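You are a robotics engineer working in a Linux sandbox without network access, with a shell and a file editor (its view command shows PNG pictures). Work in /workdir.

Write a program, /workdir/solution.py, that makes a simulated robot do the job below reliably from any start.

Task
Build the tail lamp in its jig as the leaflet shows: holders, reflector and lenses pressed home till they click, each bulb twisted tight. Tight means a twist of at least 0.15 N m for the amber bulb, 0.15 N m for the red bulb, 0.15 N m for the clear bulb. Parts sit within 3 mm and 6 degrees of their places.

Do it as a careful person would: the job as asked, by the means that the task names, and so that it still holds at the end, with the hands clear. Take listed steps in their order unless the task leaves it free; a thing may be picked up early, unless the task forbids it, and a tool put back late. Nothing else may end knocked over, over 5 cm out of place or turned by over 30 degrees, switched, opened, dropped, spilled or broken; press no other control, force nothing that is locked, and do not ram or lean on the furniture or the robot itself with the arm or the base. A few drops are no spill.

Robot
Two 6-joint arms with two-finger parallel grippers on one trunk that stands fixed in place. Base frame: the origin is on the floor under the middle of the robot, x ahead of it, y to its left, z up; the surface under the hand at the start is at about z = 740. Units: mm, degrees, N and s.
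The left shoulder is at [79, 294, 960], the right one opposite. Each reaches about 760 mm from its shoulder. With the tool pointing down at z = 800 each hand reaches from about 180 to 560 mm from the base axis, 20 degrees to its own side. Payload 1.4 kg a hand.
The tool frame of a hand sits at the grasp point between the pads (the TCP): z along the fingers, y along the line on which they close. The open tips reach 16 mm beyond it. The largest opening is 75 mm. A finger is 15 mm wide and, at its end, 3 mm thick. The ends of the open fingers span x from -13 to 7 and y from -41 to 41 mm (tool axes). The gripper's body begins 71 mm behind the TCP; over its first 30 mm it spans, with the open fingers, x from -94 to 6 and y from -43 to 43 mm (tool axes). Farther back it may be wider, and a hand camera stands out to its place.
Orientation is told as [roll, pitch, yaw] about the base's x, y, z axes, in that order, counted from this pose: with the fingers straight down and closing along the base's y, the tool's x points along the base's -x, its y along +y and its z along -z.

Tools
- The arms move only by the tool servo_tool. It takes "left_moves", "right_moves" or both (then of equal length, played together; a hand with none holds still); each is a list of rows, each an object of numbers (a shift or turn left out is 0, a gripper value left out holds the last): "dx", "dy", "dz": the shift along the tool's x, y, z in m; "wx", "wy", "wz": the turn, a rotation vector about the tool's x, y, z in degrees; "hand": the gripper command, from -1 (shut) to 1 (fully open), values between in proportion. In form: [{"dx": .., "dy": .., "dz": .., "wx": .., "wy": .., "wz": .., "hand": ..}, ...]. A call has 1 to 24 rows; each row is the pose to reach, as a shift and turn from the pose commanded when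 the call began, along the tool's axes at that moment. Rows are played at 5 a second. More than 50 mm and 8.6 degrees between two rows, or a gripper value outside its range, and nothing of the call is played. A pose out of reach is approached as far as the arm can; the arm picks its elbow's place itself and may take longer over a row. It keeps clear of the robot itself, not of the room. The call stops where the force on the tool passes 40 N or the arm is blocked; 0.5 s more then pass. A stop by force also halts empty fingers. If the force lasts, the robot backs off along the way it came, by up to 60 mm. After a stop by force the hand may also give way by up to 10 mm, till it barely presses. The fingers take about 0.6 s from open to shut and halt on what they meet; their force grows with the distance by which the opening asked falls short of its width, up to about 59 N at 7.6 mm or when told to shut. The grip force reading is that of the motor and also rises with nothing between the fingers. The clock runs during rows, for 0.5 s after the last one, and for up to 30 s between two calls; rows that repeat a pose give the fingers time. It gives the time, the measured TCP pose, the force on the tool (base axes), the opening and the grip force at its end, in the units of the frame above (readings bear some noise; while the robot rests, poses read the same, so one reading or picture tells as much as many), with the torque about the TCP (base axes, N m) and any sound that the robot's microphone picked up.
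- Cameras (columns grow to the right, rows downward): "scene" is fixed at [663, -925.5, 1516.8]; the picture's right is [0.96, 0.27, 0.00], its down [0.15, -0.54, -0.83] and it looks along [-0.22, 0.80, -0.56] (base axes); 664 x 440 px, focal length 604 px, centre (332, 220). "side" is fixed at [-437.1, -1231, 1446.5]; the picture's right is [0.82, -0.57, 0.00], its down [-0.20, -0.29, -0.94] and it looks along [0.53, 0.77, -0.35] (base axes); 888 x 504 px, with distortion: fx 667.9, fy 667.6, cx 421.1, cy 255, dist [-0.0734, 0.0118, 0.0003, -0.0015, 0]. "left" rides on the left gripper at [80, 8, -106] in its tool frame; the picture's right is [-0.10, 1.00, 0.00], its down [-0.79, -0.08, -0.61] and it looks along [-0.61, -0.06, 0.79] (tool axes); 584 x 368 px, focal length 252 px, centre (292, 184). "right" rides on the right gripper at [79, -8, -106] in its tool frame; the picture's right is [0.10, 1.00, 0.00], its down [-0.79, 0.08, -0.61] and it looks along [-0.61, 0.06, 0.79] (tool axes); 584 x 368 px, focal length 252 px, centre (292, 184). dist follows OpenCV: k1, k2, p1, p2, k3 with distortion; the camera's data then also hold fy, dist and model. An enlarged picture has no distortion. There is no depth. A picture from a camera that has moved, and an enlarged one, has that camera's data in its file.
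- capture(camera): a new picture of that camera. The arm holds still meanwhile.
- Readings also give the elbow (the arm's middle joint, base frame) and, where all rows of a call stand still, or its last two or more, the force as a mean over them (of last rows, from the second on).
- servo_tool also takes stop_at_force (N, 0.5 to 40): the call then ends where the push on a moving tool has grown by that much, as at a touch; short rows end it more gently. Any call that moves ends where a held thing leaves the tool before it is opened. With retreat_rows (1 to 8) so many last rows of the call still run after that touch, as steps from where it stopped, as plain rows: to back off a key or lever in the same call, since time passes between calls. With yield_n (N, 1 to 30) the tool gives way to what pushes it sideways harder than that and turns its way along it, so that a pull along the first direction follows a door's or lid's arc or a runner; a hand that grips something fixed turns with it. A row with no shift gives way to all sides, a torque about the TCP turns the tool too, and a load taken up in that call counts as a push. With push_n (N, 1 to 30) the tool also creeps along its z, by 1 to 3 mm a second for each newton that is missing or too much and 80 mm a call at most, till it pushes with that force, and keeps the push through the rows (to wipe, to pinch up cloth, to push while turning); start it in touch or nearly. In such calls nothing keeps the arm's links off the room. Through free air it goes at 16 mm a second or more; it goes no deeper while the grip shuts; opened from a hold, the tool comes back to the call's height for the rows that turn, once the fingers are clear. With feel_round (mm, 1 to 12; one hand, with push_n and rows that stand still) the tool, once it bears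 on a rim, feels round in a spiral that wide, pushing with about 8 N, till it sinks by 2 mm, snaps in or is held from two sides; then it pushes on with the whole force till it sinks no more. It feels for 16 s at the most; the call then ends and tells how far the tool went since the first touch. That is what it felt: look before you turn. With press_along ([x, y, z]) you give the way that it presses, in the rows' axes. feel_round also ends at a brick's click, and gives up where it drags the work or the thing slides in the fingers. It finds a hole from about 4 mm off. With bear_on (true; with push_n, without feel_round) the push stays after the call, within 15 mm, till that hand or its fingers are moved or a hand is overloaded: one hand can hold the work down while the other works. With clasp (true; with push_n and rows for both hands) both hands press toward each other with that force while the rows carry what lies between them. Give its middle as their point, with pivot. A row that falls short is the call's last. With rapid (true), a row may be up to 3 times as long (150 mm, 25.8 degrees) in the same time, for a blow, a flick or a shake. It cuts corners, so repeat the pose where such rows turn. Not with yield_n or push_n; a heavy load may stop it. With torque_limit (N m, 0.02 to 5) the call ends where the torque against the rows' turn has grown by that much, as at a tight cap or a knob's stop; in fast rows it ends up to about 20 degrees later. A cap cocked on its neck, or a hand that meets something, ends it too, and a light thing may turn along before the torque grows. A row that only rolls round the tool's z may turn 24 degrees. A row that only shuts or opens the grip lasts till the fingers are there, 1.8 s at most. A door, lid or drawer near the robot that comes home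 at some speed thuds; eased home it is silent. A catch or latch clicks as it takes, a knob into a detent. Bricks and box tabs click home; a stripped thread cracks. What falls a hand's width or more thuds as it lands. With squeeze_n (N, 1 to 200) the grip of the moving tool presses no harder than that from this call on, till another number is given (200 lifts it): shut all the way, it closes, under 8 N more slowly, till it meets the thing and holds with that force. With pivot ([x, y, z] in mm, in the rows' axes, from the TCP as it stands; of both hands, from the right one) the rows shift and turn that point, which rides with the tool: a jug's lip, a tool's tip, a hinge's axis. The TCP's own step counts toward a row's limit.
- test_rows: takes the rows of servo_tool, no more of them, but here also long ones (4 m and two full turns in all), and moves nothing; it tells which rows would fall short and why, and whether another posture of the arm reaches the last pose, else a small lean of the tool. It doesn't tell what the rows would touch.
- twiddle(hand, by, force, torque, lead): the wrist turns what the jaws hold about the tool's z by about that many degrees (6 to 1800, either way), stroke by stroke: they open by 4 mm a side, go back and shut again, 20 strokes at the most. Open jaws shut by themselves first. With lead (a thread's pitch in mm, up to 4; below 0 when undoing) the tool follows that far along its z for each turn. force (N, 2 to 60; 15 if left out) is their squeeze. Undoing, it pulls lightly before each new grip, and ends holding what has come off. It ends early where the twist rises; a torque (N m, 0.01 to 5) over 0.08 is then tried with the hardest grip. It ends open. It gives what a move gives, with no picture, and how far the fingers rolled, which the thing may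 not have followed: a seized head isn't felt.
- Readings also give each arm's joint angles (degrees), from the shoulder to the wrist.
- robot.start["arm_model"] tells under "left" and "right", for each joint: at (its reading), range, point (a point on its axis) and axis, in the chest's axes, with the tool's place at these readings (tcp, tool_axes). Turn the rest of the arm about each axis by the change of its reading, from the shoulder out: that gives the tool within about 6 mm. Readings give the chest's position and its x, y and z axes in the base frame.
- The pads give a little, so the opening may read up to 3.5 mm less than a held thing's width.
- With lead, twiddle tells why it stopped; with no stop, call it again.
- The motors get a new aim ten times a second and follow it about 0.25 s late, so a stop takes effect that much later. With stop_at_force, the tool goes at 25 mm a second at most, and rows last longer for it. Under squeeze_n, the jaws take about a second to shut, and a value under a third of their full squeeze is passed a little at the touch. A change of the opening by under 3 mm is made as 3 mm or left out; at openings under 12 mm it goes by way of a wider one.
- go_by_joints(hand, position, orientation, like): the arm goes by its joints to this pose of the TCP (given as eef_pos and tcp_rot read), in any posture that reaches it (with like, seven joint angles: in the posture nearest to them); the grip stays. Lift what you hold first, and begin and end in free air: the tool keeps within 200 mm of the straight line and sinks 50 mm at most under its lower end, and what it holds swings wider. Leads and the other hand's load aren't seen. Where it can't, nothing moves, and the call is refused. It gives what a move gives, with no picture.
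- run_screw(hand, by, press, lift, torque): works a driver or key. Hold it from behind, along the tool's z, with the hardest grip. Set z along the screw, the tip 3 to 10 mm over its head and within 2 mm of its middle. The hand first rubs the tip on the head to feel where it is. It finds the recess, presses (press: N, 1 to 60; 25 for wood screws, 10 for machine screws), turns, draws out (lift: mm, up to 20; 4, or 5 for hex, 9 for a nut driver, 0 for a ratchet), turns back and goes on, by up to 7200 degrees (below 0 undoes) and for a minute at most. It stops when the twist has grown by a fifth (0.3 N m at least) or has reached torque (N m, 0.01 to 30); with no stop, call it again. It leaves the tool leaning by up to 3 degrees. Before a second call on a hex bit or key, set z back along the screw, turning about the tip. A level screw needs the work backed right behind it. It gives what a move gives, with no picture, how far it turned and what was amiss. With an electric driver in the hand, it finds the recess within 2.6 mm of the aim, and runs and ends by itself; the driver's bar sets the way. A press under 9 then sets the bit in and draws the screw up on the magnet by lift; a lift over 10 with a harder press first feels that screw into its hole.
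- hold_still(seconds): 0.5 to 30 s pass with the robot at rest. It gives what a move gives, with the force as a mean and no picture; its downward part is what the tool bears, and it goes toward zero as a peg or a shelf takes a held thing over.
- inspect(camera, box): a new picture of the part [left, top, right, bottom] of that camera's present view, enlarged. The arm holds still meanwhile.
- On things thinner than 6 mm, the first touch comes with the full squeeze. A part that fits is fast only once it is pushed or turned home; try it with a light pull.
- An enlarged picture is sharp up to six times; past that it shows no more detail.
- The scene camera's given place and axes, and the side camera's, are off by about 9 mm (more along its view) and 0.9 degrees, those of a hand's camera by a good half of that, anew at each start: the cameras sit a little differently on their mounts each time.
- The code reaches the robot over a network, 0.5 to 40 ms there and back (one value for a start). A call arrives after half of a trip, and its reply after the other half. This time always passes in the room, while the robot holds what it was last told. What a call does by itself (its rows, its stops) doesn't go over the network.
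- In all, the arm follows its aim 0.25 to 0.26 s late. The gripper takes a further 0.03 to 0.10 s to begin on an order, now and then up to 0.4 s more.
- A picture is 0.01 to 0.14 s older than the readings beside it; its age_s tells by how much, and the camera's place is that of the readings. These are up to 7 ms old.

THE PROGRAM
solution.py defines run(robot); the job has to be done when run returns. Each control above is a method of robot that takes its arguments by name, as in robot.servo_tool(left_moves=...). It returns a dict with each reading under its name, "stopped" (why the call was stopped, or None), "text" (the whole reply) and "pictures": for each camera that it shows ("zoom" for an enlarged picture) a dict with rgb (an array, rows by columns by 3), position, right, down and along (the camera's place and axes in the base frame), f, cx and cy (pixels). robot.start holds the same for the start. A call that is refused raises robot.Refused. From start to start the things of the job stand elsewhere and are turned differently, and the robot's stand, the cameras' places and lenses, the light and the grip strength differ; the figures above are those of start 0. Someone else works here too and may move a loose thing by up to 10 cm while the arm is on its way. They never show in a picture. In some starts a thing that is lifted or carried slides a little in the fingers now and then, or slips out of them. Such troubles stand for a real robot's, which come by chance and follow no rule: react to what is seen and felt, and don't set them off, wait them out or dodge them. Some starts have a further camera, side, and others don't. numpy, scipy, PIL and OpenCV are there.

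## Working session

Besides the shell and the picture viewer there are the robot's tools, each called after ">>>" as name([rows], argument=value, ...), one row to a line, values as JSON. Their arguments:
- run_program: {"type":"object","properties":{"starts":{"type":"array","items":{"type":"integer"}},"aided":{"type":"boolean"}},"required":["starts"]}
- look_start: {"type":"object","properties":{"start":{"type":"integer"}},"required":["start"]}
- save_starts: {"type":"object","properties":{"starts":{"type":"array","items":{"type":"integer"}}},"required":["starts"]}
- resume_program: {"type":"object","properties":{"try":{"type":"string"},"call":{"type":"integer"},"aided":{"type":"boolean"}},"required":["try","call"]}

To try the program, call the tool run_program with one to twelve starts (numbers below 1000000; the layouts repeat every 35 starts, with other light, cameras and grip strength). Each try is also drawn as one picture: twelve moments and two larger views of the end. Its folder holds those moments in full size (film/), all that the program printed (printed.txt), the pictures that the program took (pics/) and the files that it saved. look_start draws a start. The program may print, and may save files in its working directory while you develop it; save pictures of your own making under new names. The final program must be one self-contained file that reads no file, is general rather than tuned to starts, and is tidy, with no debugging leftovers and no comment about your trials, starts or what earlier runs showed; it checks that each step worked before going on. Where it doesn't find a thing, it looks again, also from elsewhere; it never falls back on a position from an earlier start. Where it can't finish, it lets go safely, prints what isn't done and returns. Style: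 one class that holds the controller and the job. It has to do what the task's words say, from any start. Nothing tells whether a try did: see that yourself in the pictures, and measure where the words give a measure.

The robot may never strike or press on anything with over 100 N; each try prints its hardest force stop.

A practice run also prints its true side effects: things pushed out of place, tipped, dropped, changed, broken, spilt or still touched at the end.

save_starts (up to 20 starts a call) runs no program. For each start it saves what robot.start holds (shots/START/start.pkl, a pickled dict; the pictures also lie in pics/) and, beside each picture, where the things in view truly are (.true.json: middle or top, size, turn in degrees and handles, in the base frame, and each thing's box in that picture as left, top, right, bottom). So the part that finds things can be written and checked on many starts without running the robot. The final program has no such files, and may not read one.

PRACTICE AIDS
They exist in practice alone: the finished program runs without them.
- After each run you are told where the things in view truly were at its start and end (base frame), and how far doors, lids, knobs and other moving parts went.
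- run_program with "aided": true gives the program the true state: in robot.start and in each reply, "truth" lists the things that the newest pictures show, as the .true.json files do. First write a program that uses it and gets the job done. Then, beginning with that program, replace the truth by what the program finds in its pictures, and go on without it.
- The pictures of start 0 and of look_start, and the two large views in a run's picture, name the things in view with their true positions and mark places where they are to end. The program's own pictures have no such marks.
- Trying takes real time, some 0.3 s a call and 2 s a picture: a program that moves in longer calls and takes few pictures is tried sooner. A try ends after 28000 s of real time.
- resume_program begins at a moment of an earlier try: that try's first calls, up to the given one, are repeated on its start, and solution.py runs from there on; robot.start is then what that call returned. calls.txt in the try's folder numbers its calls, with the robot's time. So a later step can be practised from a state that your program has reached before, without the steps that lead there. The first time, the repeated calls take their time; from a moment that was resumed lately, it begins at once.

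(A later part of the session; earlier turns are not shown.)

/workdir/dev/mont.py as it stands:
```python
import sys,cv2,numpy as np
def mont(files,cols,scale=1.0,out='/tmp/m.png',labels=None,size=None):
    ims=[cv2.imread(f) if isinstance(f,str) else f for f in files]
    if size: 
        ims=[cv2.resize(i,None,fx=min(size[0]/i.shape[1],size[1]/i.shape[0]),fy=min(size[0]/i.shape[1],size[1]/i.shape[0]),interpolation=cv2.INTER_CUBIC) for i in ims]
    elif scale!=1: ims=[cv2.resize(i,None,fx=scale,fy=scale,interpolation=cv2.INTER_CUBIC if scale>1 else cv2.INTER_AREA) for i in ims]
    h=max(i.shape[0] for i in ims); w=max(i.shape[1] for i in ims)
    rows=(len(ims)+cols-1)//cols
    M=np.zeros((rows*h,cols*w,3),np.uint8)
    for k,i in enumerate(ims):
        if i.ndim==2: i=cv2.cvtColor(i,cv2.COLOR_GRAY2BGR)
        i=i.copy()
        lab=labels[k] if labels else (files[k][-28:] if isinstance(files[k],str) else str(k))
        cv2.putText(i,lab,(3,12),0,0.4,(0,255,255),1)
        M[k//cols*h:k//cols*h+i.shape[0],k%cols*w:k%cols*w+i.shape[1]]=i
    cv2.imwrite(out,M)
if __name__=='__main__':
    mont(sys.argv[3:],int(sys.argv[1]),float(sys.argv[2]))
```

```bash
cd /workdir; cat src/60_handling.py src/70_seating.py src/80_job.py
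```

```text
    # ------------------------------------------------------------ handling

    def steer(self, hand, goal, within, opening=None):
        """Moves the tool to a pose near by, and again if it rests too far from it.  Tells whether the way was free."""
        before, stops = self.force(hand), 0
        for _ in range(4):
            stopped = self.play(hand, [goal], opening, 1, 14, stop_at_force=12)
            miss, stops = between(self.tool(hand), goal), stops + bool(stopped)
            if stops > 1 or norm(self.force(hand)) > norm(before) + 8:
                return False
            if norm(miss[:3]) < within and norm(miss[3:]) < within:
                break
            self.take_stock(hand, bool(stopped))
        return True

    def lower(self, hand, goal, force=10):
        """Goes straight down to a pose, or till something is met twice.  Gives the height that is left."""
        heights = []
        while len(heights) < 4 and self.play(hand, [goal], None, 1, 5, stop_at_force=force):
            heights.append(self.height(hand))
            if len(heights) > 1 and heights[-2] - heights[-1] < 2.5:
                break
        return self.height(hand) - goal[2, 3]

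    def rise(self, hand, by, opening=None, stride=25):
        return self.play(hand, [shift(z=by) @ self.aim(hand)], opening, 0, stride)

    def jaws(self, hand, opening, squeeze=200):
        self.play(hand, [], opening, 1, squeeze_n=squeeze)

    def take(self, thing, move, squeeze):
        """Comes down on a thing from right over it and grips it.  Tells whether the hand then holds it."""
        hand, grasp = move.hand, thing.T @ inv(move.grip)
        opening = min(move.grasp.width + 2 * JAW_GAP, FULL_OPEN)
        free = self.steer(hand, shift(z=30) @ grasp, 2.5, opening) and self.lower(hand, grasp) < 5
        if free:
            if norm(between(self.tool(hand), grasp)[:3]) > 2.5 and self.force(hand)[2] < 5:
                self.take_stock(hand)
                self.steer(hand, grasp, 2.5)
            self.jaws(hand, 0, squeeze)
        if not free or not -6 < self.width(hand) - move.grasp.width < 3:
            self.jaws(hand, opening)
            self.rise(hand, HOVER)
            self.failed.append(grasp)
            return False
        grip = inv(self.tool(hand)) @ thing.T
        thing.grip = thing.anchor = shift(y=-apply(grip, move.grasp.point)[1]) @ grip
        thing.width, thing.grasp, thing.balked, self.held[hand] = self.width(hand), move.grasp, 0, thing
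        return True

    def pick(self, thing, move):
        """Picks up a thing that has just been located, if it is still there."""
        hand, expected = move.hand, thing.T
        if not self.travel(hand, shift(z=HOVER) @ thing.T @ inv(move.grip), FULL_OPEN, 2):
            return False
        view = self.picture(hand, self.surroundings(thing, 22))
        fit = self.refit(view, thing, expected, self.spread(thing, expected, 2.5, 1.5, 2, 2))
        if not fit or fit.quality < .45 * min(thing.quality, .6) or self.apart(thing, fit.T, expected)[0] > 8:
            return False
        thing.T = self.untwisted(thing, fit.T, expected)
        if not self.take(thing, move, SQUEEZE):
            return False
        self.rise(hand, HOVER)
        return self.still_holds(hand)

    @staticmethod
    def untwisted(thing, T, like):
        """The pose T with such turns about its z as don't show, so as to be most like another."""
        D = inv(T) @ like
        spin = np.degrees(np.arctan2(D[1, 0] - D[0, 1], D[0, 0] + D[1, 1]))
        return T @ turn(2, round(spin * thing.symmetry / 360) * 360 / thing.symmetry if thing.symmetry else spin)

    def refit(self, view, thing, T, cov, starts=3):
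        """Fits a thing that is expected at T with a covariance, by the edges that nothing hides."""
        points, eye, held = apply(T, thing.shape.edges[:, :3]), view.T[:3, 3], self.held[view.hand]
        others = [(t, t.T) for t in self.known(thing, *getattr(thing, "members", ()))
                  if t.kind not in ("jig", "board", "leaflet")
                  and norm(middle_of(t) - apply(T, thing.middle)) < t.radius + thing.radius + 50]
        if held and held is not thing:
            others.append((held, view.T @ inv(self.mount[view.hand]) @ held.grip))
        shows, covers = np.ones(len(points), bool), view.mask.copy()
        for other, place in others:
            bears = other.kind == "housing" and other is not held
            shows &= ~hidden(apply(inv(place), eye), apply(inv(place), points), other.shape.solids, .4 if bears else -1.5)
            if not bears:
                covers |= covered(view, place, other.corners)
        shape = Record(edges=thing.shape.edges[shows], solids=thing.shape.solids)
        fits = [fit_edges(view, shape, T, cov, 2 * sharpness(view), view.mask, start)
                for start in likely_poses(view, shape, T, cov, view.mask, starts)]
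        fit = max(filter(None, fits), key=lambda fit: fit.merit, default=None)
        if fit:
            fit.colour, fit.shown = self.agreement(view, thing, fit.T, covers)
            fit.quality = fit.colour * fit.found
        return fit

    def still_holds(self, hand):
        """Whether the jaws are still round the thing; if not, notes where it was lost."""
        thing = self.held[hand]
        if thing and self.width(hand) < thing.width - 8:
            thing.T, self.held[hand] = self.tool(hand) @ thing.grip, None
            thing.T[2, 3] = BENCH_Z + 10
        return self.held[hand] is not None

    def fit_grip(self, view, grip, deviations, starts=1):
        """Fits the held thing near a grip, from which it may deviate about the pads' middle."""
        thing, tool = self.held[view.hand], view.T @ inv(self.mount[view.hand])
        J = carried(inv(grip) @ shift(*PAD))
        fit = self.refit(view, thing, tool @ grip, J @ np.diag(np.square(deviations)) @ J.T, starts)
        if not fit:
            return Record(grip=grip, found=0, score=0)
        fit.grip = inv(tool) @ self.untwisted(thing, fit.T, tool @ grip)
        fit.score = max(fit.hits.sum() - .6 * (~fit.hits).sum(), 0) * (.5 + fit.colour)
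        return fit

    def check_grip(self, view):
        """Sees how the held thing sits between the fingers: about as it was gripped, or else slid or swung.

        That it has slid must show against a second background too."""
        hand, thing = view.hand, self.held[view.hand]
        free = 5 if thing.kind == "bulb" else 1.2
        little, much = (1.2, .6, 1.2, free / 3, 2, free / 3), (3, .6, 3, free, 5, free)
        firm = self.fit_grip(view, thing.anchor, little, 2)
        thing.grip = firm.grip
        if firm.found > .85:
            return
        swings = [(0, y, 0) for y in range(-48, 49, 12)]
        swings += [(x, y, 0) for x in (-14, 14) for y in (-14, 0, 14) if thing.kind == "bulb"]
        loose = max((self.fit_grip(view, shift(*PAD) @ step((0, 0, 0, *swing)) @ shift(*-PAD) @ thing.anchor, much)
                     for swing in swings), key=lambda fit: fit.score)
        if loose.found > .65 and loose.score > 1.25 * firm.score:
            here = self.aim(hand)
            self.play(hand, [shift(z=30) @ here], None, 2)
            view = self.picture(hand, apply(self.tool(hand) @ loose.grip, thing.corners), 2.2)
            firm, loose = self.fit_grip(view, thing.anchor, little, 2), self.fit_grip(view, loose.grip, little, 2)
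            if loose.found > .65 and loose.score > 1.15 * firm.score:
                thing.grip = thing.anchor = loose.grip
                thing.grasp = min(thing.grasps, key=lambda grasp: norm(between(grasp.poses, inv(thing.grip)), axis=1).min())
            else:
                self.steer(hand, here, 3)

    def upright(self, hand, place):
        """The tool's pose, as near to the present one as may be, that brings the held thing to a place."""
        thing = self.held[hand]
        return self.untwisted(thing, place, self.aim(hand) @ thing.grip) @ inv(thing.grip)

    def let_go(self, hand, gap=JAW_GAP):
        """Opens the jaws by a gap a side and draws the hand off."""
        thing = self.held[hand]
        thing.T, self.held[hand] = self.tool(hand) @ thing.grip, None
        self.jaws(hand, min(thing.width + 2 * gap + 1, FULL_OPEN))
        self.rise(hand, HOVER - 15)

    def set_down(self, thing, move):
        """Puts the held thing on the bench; keeps it if it has swung or something seems to stand there."""
        hand, place = move.hand, move.release @ move.grip
        if not self.travel(hand, shift(z=HOVER) @ move.release, rest=2) or not self.still_holds(hand):
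            return
        self.check_grip(self.picture(hand, apply(self.tool(hand) @ thing.grip, thing.corners), 1.6))
        goal = self.upright(hand, place)
        if angle_between(goal[:3, 2], move.release[:3, 2]) > 14:
            if thing.balked < 2:
                thing.balked += 1
                return
            goal = shift(z=BENCH_Z - apply(move.release @ thing.grip, thing.corners)[:, 2].min()) @ move.release
        self.steer(hand, shift(z=14) @ goal, 4)
        if self.lower(hand, shift(z=-3) @ goal, 7) > 10 and thing.balked < 2:
            thing.balked += 1
            self.taken.append(np.r_[apply(place, thing.middle)[:2], BENCH_Z])
            self.rise(hand, HOVER)
        elif self.still_holds(hand):
            self.ease(hand)
            self.let_go(hand)
            thing.aside = False

    def bear(self, hand, T, load):
        """Bears down with a load at the height that the tool has got to."""
        return self.play(hand, [shift(z=self.height(hand) - FLEX * load - T[2, 3]) @ T], None, 1, load=load)

    def ease(self, hand):
        """Takes the load off the hand, so that it stays where it is when the jaws open."""
        start = self.aim(hand)
        for load in (0, -3, -6):
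            if self.force(hand)[2] > 4:
                self.bear(hand, start, load)

    # ------------------------------------------------------------ seating the parts

    def lamp_shift(self, view):
        """By what motion the jig and the lamp in it lie off their known place in a view, if they show."""
        lamp = self.jig
        if self.housing.home:
            shape = join(lamp.shape, moved(self.housing.shape, inv(lamp.T) @ self.housing.T))
            lamp = Record(**{**vars(lamp), "shape": shape, "members": [self.housing]})
        tools = self.links(view.hand, view.joints + np.eye(7, 6) * JOINT_PLAY)[0]
        J = between(lamp.T, tools[6] @ inv(tools[:6]) @ lamp.T)
        fit = self.refit(view, lamp, lamp.T, J.T @ J + np.diag(np.square([.8, .8, .8, .15, .15, .15])))
        return fit.T @ inv(lamp.T) if fit and fit.found > .5 else None

    def line_up(self, thing, hand):
        """The tool's pose that seats the held thing, as one picture shows both."""
        places = np.array([self.seat(thing), self.tool(hand) @ thing.grip])
        view = self.picture(hand, np.vstack(apply(places, thing.corners)), 2.2)
        self.check_grip(view)
        off = self.lamp_shift(view)
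        if off is None:
            off = self.lamp_shift(self.picture(hand))
        return None if off is None else self.upright(hand, off @ places[0])

    def approach(self, thing, move):
        """Brings the held thing to just over its seat and gives the tool's pose that seats it."""
        hand, fit = move.hand, FITS[thing.kind]
        for _ in range(4):
            goal = self.line_up(thing, hand) if self.still_holds(hand) else None
            if goal is None or angle_between(goal[:3, 2], move.release[:3, 2]) > 14:
                break
            miss = between(shift(z=fit.entry + 6) @ goal, self.tool(hand))
            if norm(miss[:3]) < 6 and norm(miss[3:]) < 5:
                return goal
            climb = goal[2, 3] + fit.hover - self.aim(hand)[2, 3]
            if climb > 8:
                self.rise(hand, climb)
            if not (self.steer(hand, shift(z=fit.hover) @ goal, 3) and self.steer(hand, shift(z=fit.entry + 6) @ goal, 3)):
                self.rise(hand, 12)
        return None

    def clicked(self):
        return any("snap" in line or "click" in line for line in self.heard)

    def press(self, hand, most):
        """Presses the held thing straight down, harder and harder, till it clicks."""
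        start = self.aim(hand)
        self.jaws(hand, 0, FIRM)
        for load in range(10, most + 12, 4):
            if self.clicked() or self.force(hand)[2] > most or self.bear(hand, start, load):
                break

    def insert(self, thing, move):
        """Brings the held thing into its seat, presses it if it has to click, and lets go of it there.

        Where it stays on the rim, it is lined up anew and then tried a little to each side."""
        hand, fit = move.hand, FITS[thing.kind]
        if not self.travel(hand, shift(z=fit.hover) @ move.release, rest=2):
            return False
        self.heard.clear()
        offsets = np.vstack([np.zeros((2, 3)), ring(fit.play, 0, n=4)[[1, 3, 0, 2]], np.zeros((1, 3)), ring(1.6 * fit.play, 0, n=4)])
        for attempt, (x, y, _) in enumerate(offsets):
            goal = self.approach(thing, move)
            if goal is None:
                break
            self.steer(hand, shift(x, y, fit.entry + 2.5) @ goal, 2.5)
            left = self.lower(hand, shift(x, y, fit.catch - 5) @ goal) + fit.catch - 5
            inside = left < (fit.entry + fit.catch) / 2
            if fit.press and (inside or left < 10):
                self.press(hand, fit.press)
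            if self.still_holds(hand) and (self.clicked() or inside and (fit.entry > 10 or attempt > 5)):
                self.ease(hand)
                self.let_go(hand, fit.gap)
                thing.T = shift(z=fit.catch) @ self.seat(thing)
                return True
            self.steer(hand, shift(z=fit.entry + 6) @ goal, 4)
        self.rise(hand, fit.hover)
        return False

    def sight_seated(self, view, thing, expected):
        """The fit of a thing that is expected in its seat, with the lamp's shift in that view, if both show."""
        off = self.lamp_shift(view)
        fit = off is not None and self.refit(view, thing, off @ expected, self.spread(thing, expected, 1.2, 1.8, 1.5, 1))
        if not fit or fit.found < .55:
            return None
        fit.T, fit.off = self.untwisted(thing, fit.T, expected), off
        return fit

    def check_housing(self, hand):
        """Looks at the housing, from other sides if need be, and notes whether it sits in the jig."""
        housing, housing.home = self.housing, False
        for yaw in (None, -60 * SIDE[hand], 40 * SIDE[hand]):
            view = self.look(hand, self.jig.T[:3, 3], 240, apply(self.jig.T, self.jig.corners), yaw, opening=FULL_OPEN)
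            fit = self.sight_seated(view, housing, self.jig.T)
            if fit and np.less(self.apart(housing, fit.T, fit.off @ self.jig.T), (3, 2.5)).all():
                housing.T = self.jig.T @ step(between(fit.off @ self.jig.T, fit.T) * (.6, .6, 0, 0, 0, .6))
                housing.home = True
                break
        return housing.home

    def overhead(self, thing, longest=0):
        """The easiest grasp from above of a seated thing, and how far it can turn clockwise from there."""
        relief, moves = self.relief(thing), []
        for hand in SIDE:
            for grasp in (grasp for grasp in thing.grasps if abs(grasp.lean) <= 36):
                poses = grasp.poses[::-1]
                cost = worst = self.tool_costs(hand, thing.T @ poses, grasp.width, relief) + abs(grasp.lean) / 12
                for k in range(longest // 15 + 1):
                    worst = np.maximum(worst, np.roll(cost, -k))
                    if k >= 2 or not longest:
                        moves.append(Record(hand=hand, grasp=grasp, grip=inv(poses[worst.argmin()]), stroke=15 * k,
                                            cost=worst.min() + longest / (15 * k or 1)))
        return min(moves, key=lambda move: move.cost)

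    def take_seated(self, thing, move):
        """Grips a thing that stands in its seat."""
        standing, opening = thing.T, min(move.grasp.width + 30, FULL_OPEN)
        if not self.travel(move.hand, shift(z=40) @ standing @ inv(move.grip), opening, 2):
            return False
        fit = self.sight_seated(self.picture(move.hand, self.surroundings(thing, 30)), thing, standing)
        if fit:
            thing.T = shift(*apply(fit.T, move.grasp.point) - apply(standing, move.grasp.point)) @ standing
        return bool(fit) and self.take(thing, move, FIRM)

    def press_again(self, thing):
        """Takes a thing that stands in its seat with a straighter grasp, and seats it anew."""
        move = self.overhead(thing)
        move.release = self.seat(thing) @ inv(move.grip)
        return self.take_seated(thing, move) and self.insert(thing, move) and self.clicked()

    def twist(self, hand, angles, **options):
        """Turns the held bulb clockwise.  The hand bears on it meanwhile, which keeps the holder from turning along."""
        axis = shift(*apply(self.aim(hand) @ self.held[hand].grip, (0, 0, GLOBE_Z)))
        return self.play(hand, axis @ turn(2, -np.array(angles)) @ inv(axis) @ self.aim(hand), None, 1, load=BEARING, **options)

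    def tighten(self, bulb):
        """Twists a bulb that stands in its holder, stroke by stroke, till it is felt to bear the torque."""
        standing = bulb.T
        for _ in range(6):
            move = self.overhead(bulb, 165)
            if not self.take_seated(bulb, move):
                return False
            hand, start, torque = move.hand, self.tool(move.hand), 0
            self.bear(hand, start, BEARING / 2)
            self.bear(hand, start, BEARING)
            if self.twist(hand, np.arange(5, move.stroke - 9, 5), torque_limit=TIGHT + .03):
                self.bear(hand, self.tool(hand), BEARING)
                for _ in range(10):
                    self.twist(hand, [.9])
                    torque = self.reading[hand + "_moment"][2] - WRIST_FRICTION
                    if torque > TIGHT + .02:
                        break
            self.ease(hand)
            self.let_go(hand)
            bulb.T = standing
            if torque >= TIGHT:
                return True
        return False

    # ------------------------------------------------------------ the job

    def fetch(self, thing):
        """Gets a thing into a grasp that can seat it and gives that move.  A thing in the way only goes aside."""
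        aside = thing.aside
        for _ in range(10):
            if not self.holder_of(thing):
                if aside and not thing.aside or not self.locate(thing):
                    break
                move = self.plan(thing)
                if move.cost > HOPELESS or not self.pick(thing, move):
                    continue
            else:
                move = self.plan(thing)
            if move.final:
                return move
            self.set_down(thing, move)
        return None

    def on_jig(self, thing):
        corners = apply(inv(self.jig.T) @ thing.T, thing.corners)
        return (np.abs(corners[:, :2]) < self.jig.corners.max(0)[:2]).all(1).any()

    def clear_jig(self):
        """Moves aside what lies on the jig.  Tells whether it is then bare."""
        for _ in range(12):
            there = [t for t in self.loose() if t.T is not None and t.kind != "housing" and self.on_jig(t)]
            if not there:
                return True
            thing = max(there, key=lambda t: apply(t.T, t.corners)[:, 2].max())
            thing.aside = True
            self.fetch(thing)
        return False

    def install(self, thing):
        """Fetches, seats and fastens one part, and sees that it sits."""
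        move = (thing is not self.housing or self.clear_jig()) and self.fetch(thing)
        if not move or not self.insert(thing, move):
            return False
        if thing is self.housing:
            return self.check_housing(move.hand)
        if not (self.tighten(thing) if thing.kind == "bulb" else self.clicked() or self.press_again(thing)):
            return False
        seat = self.seat(thing)
        self.housing.shape = join(self.housing.shape, moved(thing.shape, inv(self.housing.T) @ seat))
        thing.T, thing.home = None, True
        self.check_housing(move.hand)
        return True

    def lay_down(self, at_all_costs=False):
        """Puts what is still held on the bench, if it can be laid down properly or has to go."""
        for hand in SIDE:
            for _ in range(4):
                thing = self.held[hand]
                if thing:
                    thing.aside = True
                    move = self.plan(thing)
                    if move.cost < HOPELESS or at_all_costs:
                        self.set_down(thing, move)
                    thing.aside = False

    def build(self, parts):
        """Installs the parts in their order; a part that fails is tried anew a few times."""
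        while not all(thing.home for thing in parts):
            thing = next(thing for thing in parts if not thing.home)
            thing.tries += 1
            if thing.tries > 5:
                return
            if not self.install(thing):
                self.lay_down()
                if self.housing.home:
                    self.check_housing("left" if self.jig.T[1, 3] > 0 else "right")

    def run(self):
        parts = sorted((t for t in self.things.values() if t.kind in FITS), key=lambda t: list(FITS).index(t.kind))
        self.survey()
        self.build(parts)
        self.lay_down(at_all_costs=True)
        for hand in SIDE:
            self.travel(hand, self.parking(hand))
        undone = [thing.name for thing in parts if not thing.home]
        print("Not done: " + ", ".join(undone) if undone else "The tail lamp is built.")
```

```bash
cd /workdir; cat dev/harness.py dev/full.py dev/sm.sh dev/res.sh dev/ed.py dev/build.py; ls runs | tail -12; nproc; free -g
```

```text
from devtools import *
import os,traceback
LOG=open('log.txt','a',buffering=1)
def say(*a,show=False):
    print(*a,file=LOG)
    if show: print(*a)
class Dev(TailLampJob):
    truth={}; npic=0; ncall=0
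    def call(s,name,**kw):
        r=super().call(name,**kw); s.ncall+=1
        for t in r.get('truth') or []: s.truth[t['name']]=t
        if name=='test_rows' and 'short' in r['text']: say('  test',r['text'][:120])
        if 'clock' in r and name not in('capture','inspect'):
            h='left' if 'left_moves' in kw or kw.get('hand')=='left' else 'right'
            o=' '.join(f'{k[:4]}{v}' for k,v in kw.items() if not k.endswith('_moves')); n=len(kw.get(h+'_moves',[]))
            extra=[l.replace('the force on the tool changed by as much as was asked; the commanded pose now lies on the row\'s line, as far','FORCE..')[:150] for l in r['text'].splitlines() if not l.startswith(('clock','left_','right_','chest','truth','left joints','right joints'))]
            extra=[l.split('..')[0] for l in extra]
            say(f"  #{s.ncall} t{r['clock']:.0f} {h[0]}{name if name!='servo_tool' else n} {o} at{s.tool(h)[:3,3]} F{np.array(r[h+'_wrist_force'])} M{r[h+'_moment'][2]} w{r[h+'_width']} g{r[h+'_grip_force']:.0f}",' | '.join(extra)[:400])
        return r
    def refit(s,view,thing,T,cov,starts=3):
        f=super().refit(view,thing,T,cov,starts)
        if starts==1: return f
        tr=s.truth.get(NAMES.get(thing.name,thing.name))
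        say(f' refit {thing.name}',None if not f else f"q{f.quality:.2f} found{f.found:.2f} col{f.colour:.2f} n{f.count} d{(apply(f.T,thing.middle)-apply(T,thing.middle))} rot{between(T,f.T)[3:]}",f'#{s.ncall}',f"true{tr['centre']} tilt{tr['tilt']} mine{apply(f.T,thing.middle)}" if tr and f else '')
        if f:
            view.items=getattr(view,'items',[])+[(Record(edges=f.points),f.T,f.hits)]; os.makedirs('ov',exist_ok=True); cv2.imwrite(f'ov/{s.ncall:03d}.png',dots(view,view.items))
        return f
    def snap(s,view,kind):
        os.makedirs('cases',exist_ok=True)
        d={k:getattr(s,k) for k in 'joint_offset arm_offset mount tint shoulder chest wanted truth ncall'.split()}
        d['view']={k:getattr(view,k) for k in 'hand f centre size width joints'.split()}; d['png']=cv2.imencode('.png',view.rgb)[1]
        d['things']={n:{k:getattr(t,k) for k in ('T','home','grip','anchor','width') if hasattr(t,k)} for n,t in s.things.items()}
        d['held']={h:t and t.name for h,t in s.held.items()}; d['lean']=s.held[view.hand].grasp.lean
        pickle.dump(d,open(f'cases/{s.ncall:04d}{kind}.pkl','wb'))
    def check_grip(s,view):
        s.snap(view,'g'); t=s.held[view.hand]; a=t.anchor; f=super().check_grip(view)
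        if t.anchor is not a: say(f' SLID {t.name} {between(inv(a),inv(t.anchor))} #{s.ncall}')
        return f
    def line_up(s,thing,hand):
        g=super().line_up(thing,hand); tr=s.truth.get(NAMES.get(thing.name,thing.name)); hs=s.truth.get('tail lamp housing')
        if g is None: say(' lineup None'); return g
        est=apply(s.aim(hand)*0+s.tool(hand)@thing.grip,thing.middle)-apply(g@thing.grip,thing.middle); msg=''
        if tr and hs and thing is not s.housing:
            frame=pose(np.array(hs['centre'])-(0,0,12),s.jig.T[:3,:3]); true=np.array(tr['centre'])-apply(frame@inv(s.housing.T)@s.seat(thing),thing.middle); msg=f"err{est-true} ttilt{tr['tilt']}"
        say(f" lineup {thing.name} est{est} tilt{angle_between((s.tool(hand)@thing.grip)[:3,2],(0,0,1)):.0f} {msg} #{s.ncall}"); return g
    def accept(s,thing,fit,least):
        ok=TailLampJob.accept(thing,fit,least); t=s.truth.get(NAMES.get(thing.name,thing.name))
        say(f' accept {thing.name} {ok}',None if not fit else f"q{fit.quality:.2f} at{apply(fit.T,thing.middle)} tilt{angle_between(fit.T[:3,2],(0,0,1)):.0f}", '' if not(t and fit) else f"err{apply(fit.T,thing.middle)-t['centre']} ttilt{t['tilt']}",f'#{s.ncall}')
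        return ok
    def plan(s,thing):
        m=super().plan(thing); say(f" plan {thing.name} {m.hand} lean{m.grasp.lean} cost{m.cost:.1f} final={m.final} to{m.release[:3,3]}"); return m
    def save(s,name='state.pkl'):
        pickle.dump({k:v for k,v in s.__dict__.items() if k not in('robot','reading')}|{'start':s.robot.start},open(name,'wb'))
    def restore(s,path):
        d=pickle.load(open(path,'rb')); st=d.pop('start'); fresh=s.things; s.__dict__.update(d); s.reading=s.robot.start
        for n,t in s.things.items():
            t.tries=0
            for k in ('rests','grasps')+(() if n=='housing' else ('shape','corners')):
                if hasattr(fresh[n],k): setattr(t,k,getattr(fresh[n],k))
        s.housing=s.things['housing']
        for t in s.things.values():
            if t.home and t.T is not None and t is not s.housing: s.housing.shape=join(s.housing.shape,moved(t.shape,inv(s.housing.T)@t.T)); t.T=None
        real=s.robot
        class R:
            start=st
            def __getattr__(_,n): return getattr(real,n)
        s.robot=R()
    def install(s,thing):
        os.makedirs('st',exist_ok=True); s.save(f'st/{s.ncall}.pkl'); return super().install(thing)
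def traced(name):
    f=getattr(Dev,name)
    def g(s,*a,**k):
        lab=next((x.name for x in a if hasattr(x,'name')),''); r=f(s,*a,**k)
        v=r if isinstance(r,(bool,np.bool_,type(None))) else between(r.off@s.seat(a[1]),r.T) if name=='sight_seated' else (r.hand,r.grasp.lean,r.stroke,round(r.cost,1)) if name=='overhead' else 'ok'
        say(f'= {name} {lab} -> {v} #{s.ncall} t{s.reading["clock"]:.0f}'); return r
    setattr(Dev,name,g)
for n in 'survey pick set_down insert sight_seated check_housing press_again tighten install clear_jig locate search overhead'.split(): traced(n)
def dots(view,items):
    im=view.rgb[...,::-1].copy()
    for sh,T,hits in items:
        for p,h in zip(pixels(view,T,sh.edges).round().astype(int),hits):
            if 0<=p[1]<im.shape[0] and 0<=p[0]<im.shape[1]: im[p[1],p[0]]=(0,255,0) if h else (255,0,255)
    return im
def resumed(robot,path):
    d=pickle.load(open(path,'rb')); j=Dev(Fake(d['start'])); j.robot=robot; j.restore(path); return j
import sys
sys.path.insert(0,'/workdir/dev')
from harness import *
def run(robot):
    Dev(robot).run()
#!/bin/bash
# trouble summary of runs
for d in /workdir/runs/$1*; do echo "== $(basename $d) $(tail -n1 $d/printed.txt | cut -c1-80)"; python3 - $d <<'PY'
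import sys,re
L=open(sys.argv[1]+'/log.txt').read().splitlines(); n=0; out=[]
for l in L:
    if l.startswith(' lineup'): n+=1
    if l.startswith('= insert'):
        if n>2: out.append(f"{l[2:].split(' ->')[0]} x{n}")
        n=0
    m=re.search(r'cost([\d.]+)',l)
    if l.startswith('= ') and re.search('-> False',l) or 'SLID' in l or 'lineup None' in l or 'sight_seated' in l and 'None' in l: out.append(re.sub(r' t\d+$','',l.strip('= ')).replace(' -> False','!').replace(' -> None','!'))
    elif l.startswith(' plan') and float(m[1])>25: out.append(' '.join(l.split()[:6]))
    elif 'thud' in l: out.append('THUD '+l.split()[0])
    elif re.search('passed 40|blocked|left the tool|slip',l): out.append('STOP '+l.split()[0])
    elif 'Traceback' in l or 'Error' in l: out.append(l[:100])
o=[]
for x in out:
    if not o or o[-1]!=x: o.append(x)
print('; '.join(o[:28]),'...' if len(o)>28 else '')
PY
done
#!/bin/bash
python3 /workdir/dev/build.py; sed "s/RUN/$1/;s/CALL/$2/" /workdir/dev/res.py > /workdir/solution.py
def sub(path, old, new, count=1):
    path='/workdir/src/'+path if not path.startswith('/') else path
    s=open(path).read()
    assert old in s, (path, old[:70])
    open(path,'w').write(s.replace(old,new,count))
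def cut(path, a, b, new):
    path='/workdir/src/'+path if not path.startswith('/') else path
    s=open(path).read(); i=s.index(a); j=s.index(b,i) if b else len(s)
    open(path,'w').write(s[:i]+new+s[j:])
import glob
src=''.join(open(f).read() for f in sorted(glob.glob('/workdir/src/*.py')))
open('/workdir/dev/job.py','w').write(src)
026_start0
026_start1
027_start0
027_start1
027_start4
028_start1
029_start0
029_start2
029_start3
029_start4
029_start5
029_start6
2
               total        used        free      shared  buff/cache   available
Mem:               3           0           3           0           0           3
Swap:              0           0           0
```

```bash
cd /workdir; grep -n "lens" runs/029_start3/log.txt | head -60 | cut -c1-220; cat runs/029_start3/printed.txt | tail -5
```

```text
39: accept amber lens True q0.93 at[605.6 172.6 768.3] tilt1 err[-0.4 -0.4  0.3] ttilt0 #76
40: accept red lens True q0.88 at[705.  231.3 766.3] tilt1 err[ 3.   1.3 -1.7] ttilt0 #76
41: accept clear lens True q0.86 at[410.1 294.5 773.2] tilt1 err[-0.9  1.5  5.2] ttilt0 #76
811: plan amber lens left lean-24 cost2.6 final=True to[497.4  90.5 810. ]
814: accept amber lens True q0.98 at[606.1 176.2 766.2] tilt1 err[ 0.1  3.2 -1.8] ttilt0 #730
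815:= locate amber lens -> True #730 t653
816: plan amber lens left lean12 cost2.0 final=True to[497.4  86.1 811.4]
818: refit amber lens q0.97 found0.98 col0.99 n294 d[1.2 0.4 1. ] rot[-0.1  0.9  0.3] #733 true[606.0, 173.0, 768.0] tilt0 mine[607.3 176.6 767.2]
826:= pick amber lens -> True #740 t666
828: refit amber lens q0.74 found0.89 col0.83 n200 d[ 0.3 -1.   3.4] rot[-1.4 -1.1 -0.2] #743 true[498.0, 86.0, 869.0] tilt1 mine[496.2  86.2 866.8]
830: lineup amber lens est[-0.5  1.1 72.7] tilt1 err[ 1.   1.1 -2.5] ttilt1 #743
833: refit amber lens q0.72 found0.99 col0.72 n201 d[ 0.1 -1.7  4.4] rot[ 0.1 -1.2  0. ] #746 true[499.0, 85.0, 807.0] tilt1 mine[497.9  85.4 804.7]
835: lineup amber lens est[ 0.4 -0.6 12.1] tilt2 err[ 0.9  0.4 -1.1] ttilt1 #746
845:= insert amber lens -> True #755 t682
851:= install amber lens -> True #758 t687
852: plan red lens left lean-24 cost100.9 final=True to[497.4  28.5 810. ]
877: accept red lens True q0.71 at[704.1 227.6 764.7] tilt1 err[ 2.1 -2.4 -3.3] ttilt0 #783
878:= locate red lens -> True #783 t687
879: plan red lens left lean-48 cost20.9 final=True to[497.5  30.8 807.5]
881: refit red lens q0.00 found0.00 col0.00 n246 d[0. 0. 0.] rot[-0. -0.  0.] #786 true[738.0, 269.0, 768.0] tilt0 mine[704.1 227.6 764.7]
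882:= pick red lens -> False #786 t692
883: plan red lens left lean-48 cost20.9 final=True to[497.5  30.8 807.5]
908: accept red lens True q0.40 at[772.6 261.3 773.9] tilt9 err[34.6 -7.7  5.9] ttilt0 #811
909: plan red lens left lean-24 cost100.9 final=True to[497.4  28.5 810. ]
920: accept red lens True q0.99 at[748.4 269.8 768.6] tilt1 err[10.4  0.8  0.6] ttilt0 #824
921:= locate red lens -> True #824 t698
922: plan red lens left lean-24 cost100.9 final=True to[497.4  28.5 810. ]
923: plan red lens left lean-24 cost100.9 final=True to[497.4  28.5 810. ]
943: accept red lens True q0.99 at[738.5 273.7 766.6] tilt0 err[ 0.5  4.7 -1.4] ttilt0 #846
944:= locate red lens -> True #846 t704
945: plan red lens left lean-24 cost100.9 final=True to[497.4  28.5 810. ]
946: plan red lens left lean-24 cost100.9 final=True to[497.4  28.5 810. ]
971: accept red lens True q0.99 at[738.3 273.7 766.5] tilt0 err[ 0.3  4.7 -1.5] ttilt0 #871
972:= locate red lens -> True #871 t704
973: plan red lens left lean-24 cost100.9 final=True to[497.4  28.5 810. ]
974: plan red lens left lean-24 cost100.9 final=True to[497.4  28.5 810. ]
999: accept red lens True q1.00 at[738.3 273.7 766.5] tilt0 err[ 0.3  4.7 -1.5] ttilt0 #896
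1000:= locate red lens -> True #896 t704
1001: plan red lens left lean-24 cost100.9 final=True to[497.4  28.5 810. ]
1002: plan red lens left lean-24 cost100.9 final=True to[497.4  28.5 810. ]
1027: accept red lens True q0.99 at[738.3 273.6 766.5] tilt0 err[ 0.3  4.6 -1.5] ttilt0 #921
1028:= locate red lens -> True #921 t704
1029: plan red lens left lean-24 cost100.9 final=True to[497.4  28.5 810. ]
1030: plan red lens left lean-24 cost100.9 final=True to[497.4  28.5 810. ]
1055: accept red lens True q0.99 at[738.4 273.6 766.5] tilt0 err[ 0.4  4.6 -1.5] ttilt0 #946
1056:= locate red lens -> True #946 t704
1057: plan red lens left lean-24 cost100.9 final=True to[497.4  28.5 810. ]
1058: plan red lens left lean-24 cost100.9 final=True to[497.4  28.5 810. ]
1083: accept red lens True q0.99 at[738.3 273.5 766.5] tilt0 err[ 0.3  4.5 -1.5] ttilt0 #971
1084:= locate red lens -> True #971 t704
1085: plan red lens left lean-24 cost100.9 final=True to[497.4  28.5 810. ]
1086: plan red lens left lean-24 cost100.9 final=True to[497.4  28.5 810. ]
1111: accept red lens True q0.99 at[738.3 273.5 766.5] tilt0 err[ 0.3  4.5 -1.5] ttilt0 #996
1112:= locate red lens -> True #996 t704
1113: plan red lens left lean-24 cost100.9 final=True to[497.4  28.5 810. ]
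1114: plan red lens left lean-24 cost100.9 final=True to[497.4  28.5 810. ]
1139: accept red lens True q0.99 at[738.3 273.4 766.5] tilt0 err[ 0.3  4.4 -1.5] ttilt0 #1021
1140:= locate red lens -> True #1021 t704
1141: plan red lens left lean-24 cost100.9 final=True to[497.4  28.5 810. ]
1142:= install red lens -> False #1021 t704
Not done: red lens, clear lens
```

```bash
cd /workdir; grep -n "blue holder\|accept board" runs/029_start4/log.txt | head -50 | cut -c1-220
```

```text
37: accept board True q0.63 at[ 463.1 -343.9  755.5] tilt6 err[-1.9 -2.9  4.5] ttilt0 #76
43: accept blue holder True q0.60 at[ 381.4 -364.6  775.7] tilt2 err[-1.6  1.4 10.7] ttilt0 #76
165: plan blue holder right lean-18 cost0.7 final=True to[494.3 -25.5 789.4]
167: accept blue holder True q0.74 at[ 376.3 -367.9  775.4] tilt1 err[-6.7 -1.9 10.4] ttilt0 #171
168:= locate blue holder -> True #171 t184
169: plan blue holder right lean-18 cost0.8 final=True to[494.3 -25.5 789.4]
171: refit blue holder q0.83 found0.93 col0.89 n343 d[ 4.8 -2.6 -8.6] rot[ 0.2 -0.1  0.1] #174 true[383.0, -366.0, 765.0] tilt0 mine[ 381.  -370.4  766.8]
172:= pick blue holder -> False #174 t188
173: plan blue holder right lean-18 cost0.8 final=True to[494.3 -25.5 789.4]
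175: accept blue holder True q0.77 at[ 376.4 -368.5  775.1] tilt1 err[-6.6 -2.5 10.1] ttilt0 #177
176:= locate blue holder -> True #177 t190
177: plan blue holder right lean-18 cost0.8 final=True to[494.3 -25.5 789.4]
179: refit blue holder q0.83 found0.93 col0.88 n343 d[ 4.5 -2.  -8.4] rot[ 0.3 -0.2  0.1] #180 true[383.0, -366.0, 765.0] tilt0 mine[ 380.9 -370.5  766.7]
180:= pick blue holder -> False #180 t193
181: plan blue holder right lean-18 cost0.8 final=True to[494.3 -25.5 789.4]
183: accept blue holder True q0.77 at[ 375.8 -368.6  775.4] tilt1 err[-7.2 -2.6 10.4] ttilt0 #183
184:= locate blue holder -> True #183 t196
185: plan blue holder right lean-18 cost0.8 final=True to[494.3 -25.5 789.4]
187: refit blue holder q0.83 found0.94 col0.88 n342 d[ 5.2 -1.5 -8.5] rot[ 0.4 -0.2 -0.1] #186 true[383.0, -366.0, 765.0] tilt0 mine[ 381.  -370.1  766.9]
188:= pick blue holder -> False #186 t199
189: plan blue holder right lean-18 cost0.8 final=True to[494.3 -25.5 789.4]
191: accept blue holder True q0.77 at[ 376.2 -368.5  775.4] tilt1 err[-6.8 -2.5 10.4] ttilt0 #189
192:= locate blue holder -> True #189 t201
193: plan blue holder right lean-18 cost0.8 final=True to[494.3 -25.5 789.4]
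195: refit blue holder q0.83 found0.94 col0.88 n343 d[ 4.8 -1.9 -8.4] rot[ 0.3 -0.2 -0.1] #192 true[383.0, -366.0, 765.0] tilt0 mine[ 381.  -370.5  767.1]
196:= pick blue holder -> False #192 t204
197: plan blue holder right lean-18 cost0.8 final=True to[494.3 -25.5 789.4]
199: accept blue holder True q0.75 at[ 376.  -368.6  775.2] tilt1 err[-7.  -2.6 10.2] ttilt0 #195
200:= locate blue holder -> True #195 t207
201: plan blue holder right lean-18 cost0.8 final=True to[494.3 -25.5 789.4]
203: refit blue holder q0.82 found0.92 col0.89 n343 d[ 4.9 -1.7 -8.4] rot[ 0.3 -0.3  0. ] #198 true[383.0, -366.0, 765.0] tilt0 mine[ 380.8 -370.3  766.9]
204:= pick blue holder -> False #198 t210
205: plan blue holder right lean-18 cost0.8 final=True to[494.3 -25.5 789.4]
207: accept blue holder True q0.76 at[ 375.8 -368.8  775.4] tilt1 err[-7.2 -2.8 10.4] ttilt0 #201
208:= locate blue holder -> True #201 t212
209: plan blue holder right lean-18 cost0.8 final=True to[494.3 -25.5 789.4]
211: refit blue holder q0.84 found0.95 col0.89 n343 d[ 5.3 -0.4 -8.6] rot[ 0.5 -0.2 -0.3] #204 true[383.0, -366.0, 765.0] tilt0 mine[ 381.1 -369.3  766.8]
212:= pick blue holder -> False #204 t215
213: plan blue holder right lean-18 cost0.8 final=True to[494.3 -25.5 789.4]
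215: accept blue holder True q0.77 at[ 376.  -369.3  775.5] tilt1 err[-7.  -3.3 10.5] ttilt0 #207
216:= locate blue holder -> True #207 t218
217: plan blue holder right lean-18 cost0.8 final=True to[494.3 -25.5 789.4]
219: refit blue holder q0.85 found0.96 col0.89 n343 d[ 5.  -1.2 -8.6] rot[ 0.2 -0.3 -0.1] #210 true[383.0, -366.0, 765.0] tilt0 mine[ 381.1 -370.4  767. ]
220:= pick blue holder -> False #210 t220
221: plan blue holder right lean-18 cost0.8 final=True to[494.3 -25.5 789.4]
223: accept blue holder True q0.78 at[ 375.8 -369.   775.6] tilt1 err[-7.2 -3.  10.6] ttilt0 #213
224:= locate blue holder -> True #213 t223
225: plan blue holder right lean-18 cost0.8 final=True to[494.3 -25.5 789.4]
227: refit blue holder q0.83 found0.94 col0.89 n343 d[ 5.1 -1.  -8.8] rot[ 0.2 -0.1  0. ] #216 true[383.0, -366.0, 765.0] tilt0 mine[ 380.9 -370.   766.8]
228:= pick blue holder -> False #216 t226
```

```bash
cd /workdir; sed -n 852,882p runs/029_start3/log.txt | cut -c1-260; echo; sed -n 923,943p runs/029_start3/log.txt | cut -c1-260 | head -8; ls dev; ls shots | head -50 | tr '\n' ' '
```

```text
 plan red lens left lean-24 cost100.9 final=True to[497.4  28.5 810. ]
  test left hand would fall short: row 10, 11 (row 10: joint 4 at its end (1 is at the shoulder); short by 8.0 mm and 1.0 degre
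  test left hand would fall short: row 12 (row 12: joint 4 at its end (1 is at the shoulder); short by 11.0 mm and 2.0 degrees;
  test left hand would fall short: row 12 (row 12: joint 4 at its end (1 is at the shoulder); short by 11.0 mm and 2.0 degrees;
  test left hand would fall short: row 12 (row 12: joint 4 at its end (1 is at the shoulder); short by 11.0 mm and 2.0 degrees;
  test left hand would fall short: row 12 (row 12: joint 4 at its end (1 is at the shoulder); short by 11.0 mm and 2.0 degrees;
  test left hand would fall short: row 12 (row 12: joint 4 at its end (1 is at the shoulder); short by 11.0 mm and 2.0 degrees;
  test left hand would fall short: row 11, 12 (row 11: joint 4 at its end (1 is at the shoulder); short by 11.0 mm and 2.0 degr
  test left hand would fall short: row 12 (row 12: joint 4 at its end (1 is at the shoulder); short by 22.0 mm and 4.0 degrees;
  test left hand would fall short: row 10, 11 (row 10: joint 4 at its end (1 is at the shoulder); short by 11.0 mm and 2.0 degr
  test left hand would fall short: row 10, 11 (row 10: joint 4 at its end (1 is at the shoulder); short by 11.0 mm and 2.0 degr
  test left hand would fall short: row 10, 11 (row 10: joint 4 at its end (1 is at the shoulder); short by 11.0 mm and 2.0 degr
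  test left hand would fall short: row 10, 11 (row 10: joint 4 at its end (1 is at the shoulder); short by 11.0 mm and 2.0 degr
  test left hand would fall short: row 10, 11 (row 10: joint 4 at its end (1 is at the shoulder); short by 11.0 mm and 2.0 degr
  test left hand would fall short: row 10, 11, 12 (row 10: joint 4 at its end (1 is at the shoulder); short by 8.0 mm and 1.0 d
  test left hand would fall short: row 11, 12, 13 (row 11: joint 4 at its end (1 is at the shoulder); short by 11.0 mm and 2.0 
  test left hand would fall short: row 11, 12, 13 (row 11: joint 4 at its end (1 is at the shoulder); short by 11.0 mm and 2.0 
  test left hand would fall short: row 10, 11 (row 10: joint 4 at its end (1 is at the shoulder); short by 11.0 mm and 3.0 degr
  test left hand would fall short: row 10, 11 (row 10: joint 4 at its end (1 is at the shoulder); short by 11.0 mm and 3.0 degr
  test left hand would fall short: row 10, 11 (row 10: joint 4 at its end (1 is at the shoulder); short by 11.0 mm and 3.0 degr
  test left hand would fall short: row 10, 11 (row 10: joint 4 at its end (1 is at the shoulder); short by 11.0 mm and 3.0 degr
  test left hand would fall short: row 10, 11 (row 10: joint 4 at its end (1 is at the shoulder); short by 11.0 mm and 3.0 degr
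  test left hand would fall short: row 10, 11, 12 (row 10: joint 4 at its end (1 is at the shoulder); short by 12.0 mm and 3.0 
  test left hand would fall short: row 11, 12, 13 (row 11: joint 4 at its end (1 is at the shoulder); short by 11.0 mm and 2.0 
  test left hand would fall short: row 11, 12, 13 (row 11: joint 4 at its end (1 is at the shoulder); short by 11.0 mm and 2.0 
 accept red lens True q0.71 at[704.1 227.6 764.7] tilt1 err[ 2.1 -2.4 -3.3] ttilt0 #783
= locate red lens -> True #783 t687
 plan red lens left lean-48 cost20.9 final=True to[497.5  30.8 807.5]
  #785 t692 l12  at[702.5 235.8 838.4] F[-2.6 -0.3 -0.2] M0.06 w74.9 g0 
 refit red lens q0.00 found0.00 col0.00 n246 d[0. 0. 0.] rot[-0. -0.  0.] #786 true[738.0, 269.0, 768.0] tilt0 mine[704.1 227.6 764.7]
= pick red lens -> False #786 t692

 plan red lens left lean-24 cost100.9 final=True to[497.4  28.5 810. ]
  #826 t700 l11  at[570.8 274.2 829.2] F[-1.8 -0.6 -1.7] M-0.01 w74.9 g0 left hand out of reach, approached as far as the arm can: row 3 (row 3: the arm can't take that pose from this posture; short by 5.0 mm and 2.0 degree | stops so far: 2, the hardest at 40
  test left hand would fall short: row 8 (row 8: joint 4 at its end (1 is at the shoulder); short by 9.0 mm and 3.0 degrees; an
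  #829 t704 l20  at[539.1 277.2 860.1] F[-2.4  0.3 -1.6] M0.0 w74.9 g0 left hand out of reach, approached as far as the arm can: row 16 (row 16: joint 4 at its end (1 is at the shoulder); short by 3.0 mm and 2.0 degrees) | stops so far: 2, the hardest at 40 N
  test left hand would fall short: row 1, 3, 5, 6, 7, 8 (row 1: joint 4 at its end (1 is at the shoulder); short by 7.0 mm and 
  test left hand would fall short: row 1, 2, 3, 4, 5, 6, 7, 8 (row 1: joint 4 at its end (1 is at the shoulder); short by 42.0 
  test left hand would fall short: row 7, 8, 9 (row 7: joint 4 at its end (1 is at the shoulder); short by 7.0 mm and 4.0 degre
  test left hand would fall short: row 7, 8, 9 (row 7: joint 4 at its end (1 is at the shoulder); short by 7.0 mm and 4.0 degre
__pycache__
abscal.py
abscal2.py
build.py
casev.py
colstat.py
devtools.py
ed.py
evalclose.py
evalfind.py
evalplan.py
fingercal.py
fr.py
fr2.py
fr3.py
fr4.py
full.py
geo.py
harness.py
jigcal.py
jigs.pkl
job.py
kfit.py
kin.py
list.py
mont.py
partcal.py
res.py
res.sh
shapefit.py
sm.sh
steps.py
0 1 10 11 12 13 14 15 16 17 18 19 2 20 21 22 23 24 25 26 27 28 29 3 30 31 32 33 34 4 5 6 7 8 9 
```

```bash
cd /workdir; ls runs/029_start3 | head -20; sed -n 756,790p runs/029_start3/calls.txt | cut -c1-200 | grep -v test_rows; grep -n "stops so far" runs/029_start3/log.txt | cut -c1-100 | head -5;  cat dev/devtools.py dev/evalplan.py
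```

```text
calls.txt
cases
film
film.png
log.txt
ov
pics
printed.txt
solution.py
st
757 687.1 s servo_tool
758 687.1 s inspect
783 688.5 s inspect
785 691.8 s servo_tool
786 691.8 s inspect
918:  #821 t694 l14  at[678.  234.9 820.1] F[ 2.4 -0.2 -0.4] M0.03 w74.9 g0 stops so far: 1, the har
919:  #823 t698 l15  at[584.4 273.6 826.6] F[-2.9  0.  -0.1] M-0.04 w74.9 g0 stops so far: 1, the ha
924:  #826 t700 l11  at[570.8 274.2 829.2] F[-1.8 -0.6 -1.7] M-0.01 w74.9 g0 left hand out of reach,
926:  #829 t704 l20  at[539.1 277.2 860.1] F[-2.4  0.3 -1.6] M0.0 w74.9 g0 left hand out of reach, a
1143:  #1023 t715 l10  at[430.1  31.  898.6] F[ 2.3 -1.7  0.2] M-0.01 w74.9 g0 stops so far: 2, the 
import sys,pickle,time,cv2,numpy as np
sys.path.insert(0,'/workdir/dev')
from job import *
from mont import mont
from scipy.optimize import least_squares
np.set_printoptions(precision=1,suppress=True,linewidth=170)
def overlay(view,items,scale=1,mask=False):
    im=cv2.resize(view.rgb[...,::-1],None,fx=scale,fy=scale,interpolation=cv2.INTER_CUBIC)
    if mask:
        c,_=cv2.findContours(cv2.resize(view.mask.astype(np.uint8),im.shape[1::-1],interpolation=cv2.INTER_NEAREST),cv2.RETR_LIST,cv2.CHAIN_APPROX_NONE); cv2.drawContours(im,c,-1,(255,128,0),1)
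    for shape,T in items:
        X,u,n,c=visible_edges(view,shape,inv(view.T)@T,np.zeros_like(view.mask))
        for p in ((u+.5)*scale-.5).round().astype(int):
            if 0<=p[1]<im.shape[0] and 0<=p[0]<im.shape[1]: im[p[1],p[0]]=(255,0,255)
    return im
class Fake:
    def __init__(s,start): s.start=start
def start_of(n): return pickle.load(open(f'/workdir/shots/{n}/start.pkl','rb'))
import json,glob
def shot(f):
    p=json.load(open(f[:-3]+'json')); p['rgb']=cv2.imread(f)[...,::-1].copy(); return p
NAMES={'housing':'tail lamp housing','reflector':'red reflector','leaflet':'tail lamp leaflet','board':'bulb board',**{c+' holder':c+' bulb holder' for c in HOLDER_COLOURS}}
def revive(j,v):
    v.smooth=cv2.GaussianBlur(v.rgb.astype(np.float32),(0,0),.6+v.f/2000); v.colours={}; j.place_view(v); return v
def load(run,cls=None):
    d=pickle.load(open(f'/workdir/runs/{run}/data.pkl','rb')); j=(cls or TailLampJob)(Fake(d['start']))
    j.sightings,j.solved,j.jig.T,j.tint=[s for s in d['sightings'] if s.of_jig],np.resize(d['solved'],30)*(len(d['solved'])==30),d['jig'],d['tint']; j.solved=np.zeros(30); j.calibrate(); [j.sight_fingers(j.make_view(h,d['start']['pictures'][h],75.)) for h in SIDE]
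    for v in d['views']+[v for _,v in d['close']]: revive(j,v)
    return j,d
from devtools import *
def truth_of(s):
    th={}
    for c in ['scene','left','right','side']:
        try: t=json.load(open(f'/workdir/shots/{s}/pics/000_{c}.true.json'))
        except: continue
        for o in t['things']: th[o['name']]=o
    return th
JIG=pickle.load(open('/workdir/dev/jigs.pkl','rb')) if glob.glob('/workdir/dev/jigs.pkl') else {}
def setup(s,rng):
    st=start_of(s); j=TailLampJob(Fake(st)); th=truth_of(s)
    if s not in JIG:
        vs=[j.make_view(h,st['pictures'][h],75.) for h in SIDE]
        for v in vs: j.balance(v)
        f=j.find(j.jig,vs,slack=6,tries=3); JIG[s]=shift(*f.T[:2,3],748)@turn(2,-90); pickle.dump(JIG,open('/workdir/dev/jigs.pkl','wb'))
    j.jig.T=JIG[s]
    for n,t in j.things.items():
        o=th.get(NAMES.get(n,n))
        if not o: continue
        c=np.array(o['centre'])
        if n=='leaflet': t.T=shift(*c[:2],740)@turn(2,o['yaw'])@shift(0,-94)
        elif n=='board': t.T=shift(*c[:2],740)@turn(2,o['yaw'])
        else:
            tilt=o['tilt'] if o['tilt']!=90 else 101.6
            t.T=shift(*c)@turn(2,rng.uniform(0,360) if tilt>30 else o['yaw'])@turn(1,tilt)@shift(*-t.middle)
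            if tilt>30: t.T=shift(z=j.support(t,c)-apply(t.T,t.corners)[:,2].min())@t.T
    return j
if __name__=='__main__':
  for s in map(int,sys.argv[1:]):
    j=setup(s,np.random.default_rng(s)); out=[]; t0=time.time()
    def do(t,aside):
        for k in range(4):
            t.aside=aside; m=j.plan(t); tl=angle_between((t.T@inv(m.grip))[:3,2],(0,0,-1))
            out.append(f"{t.name[0]}{t.kind[:2].upper()}{'' if m.final else '>'}:{m.hand[0]}{m.grasp.lean}/{tl:.0f}={m.cost:.0f}")
            t.T=m.release@m.grip
            if m.final: t.home=True; t.T=j.seat(t); return
            if aside: return
    for t in j.loose():
        if t.T is not None and t.kind!='housing' and j.support(t,middle_of(t))==748: do(t,True)
    for kind in ('housing','holder','bulb','reflector','lens'):
        for t in j.things.values():
            if t.kind==kind and t.T is not None: do(t,False)
    print(s,round(time.time()-t0),' '.join(out),flush=True)
```

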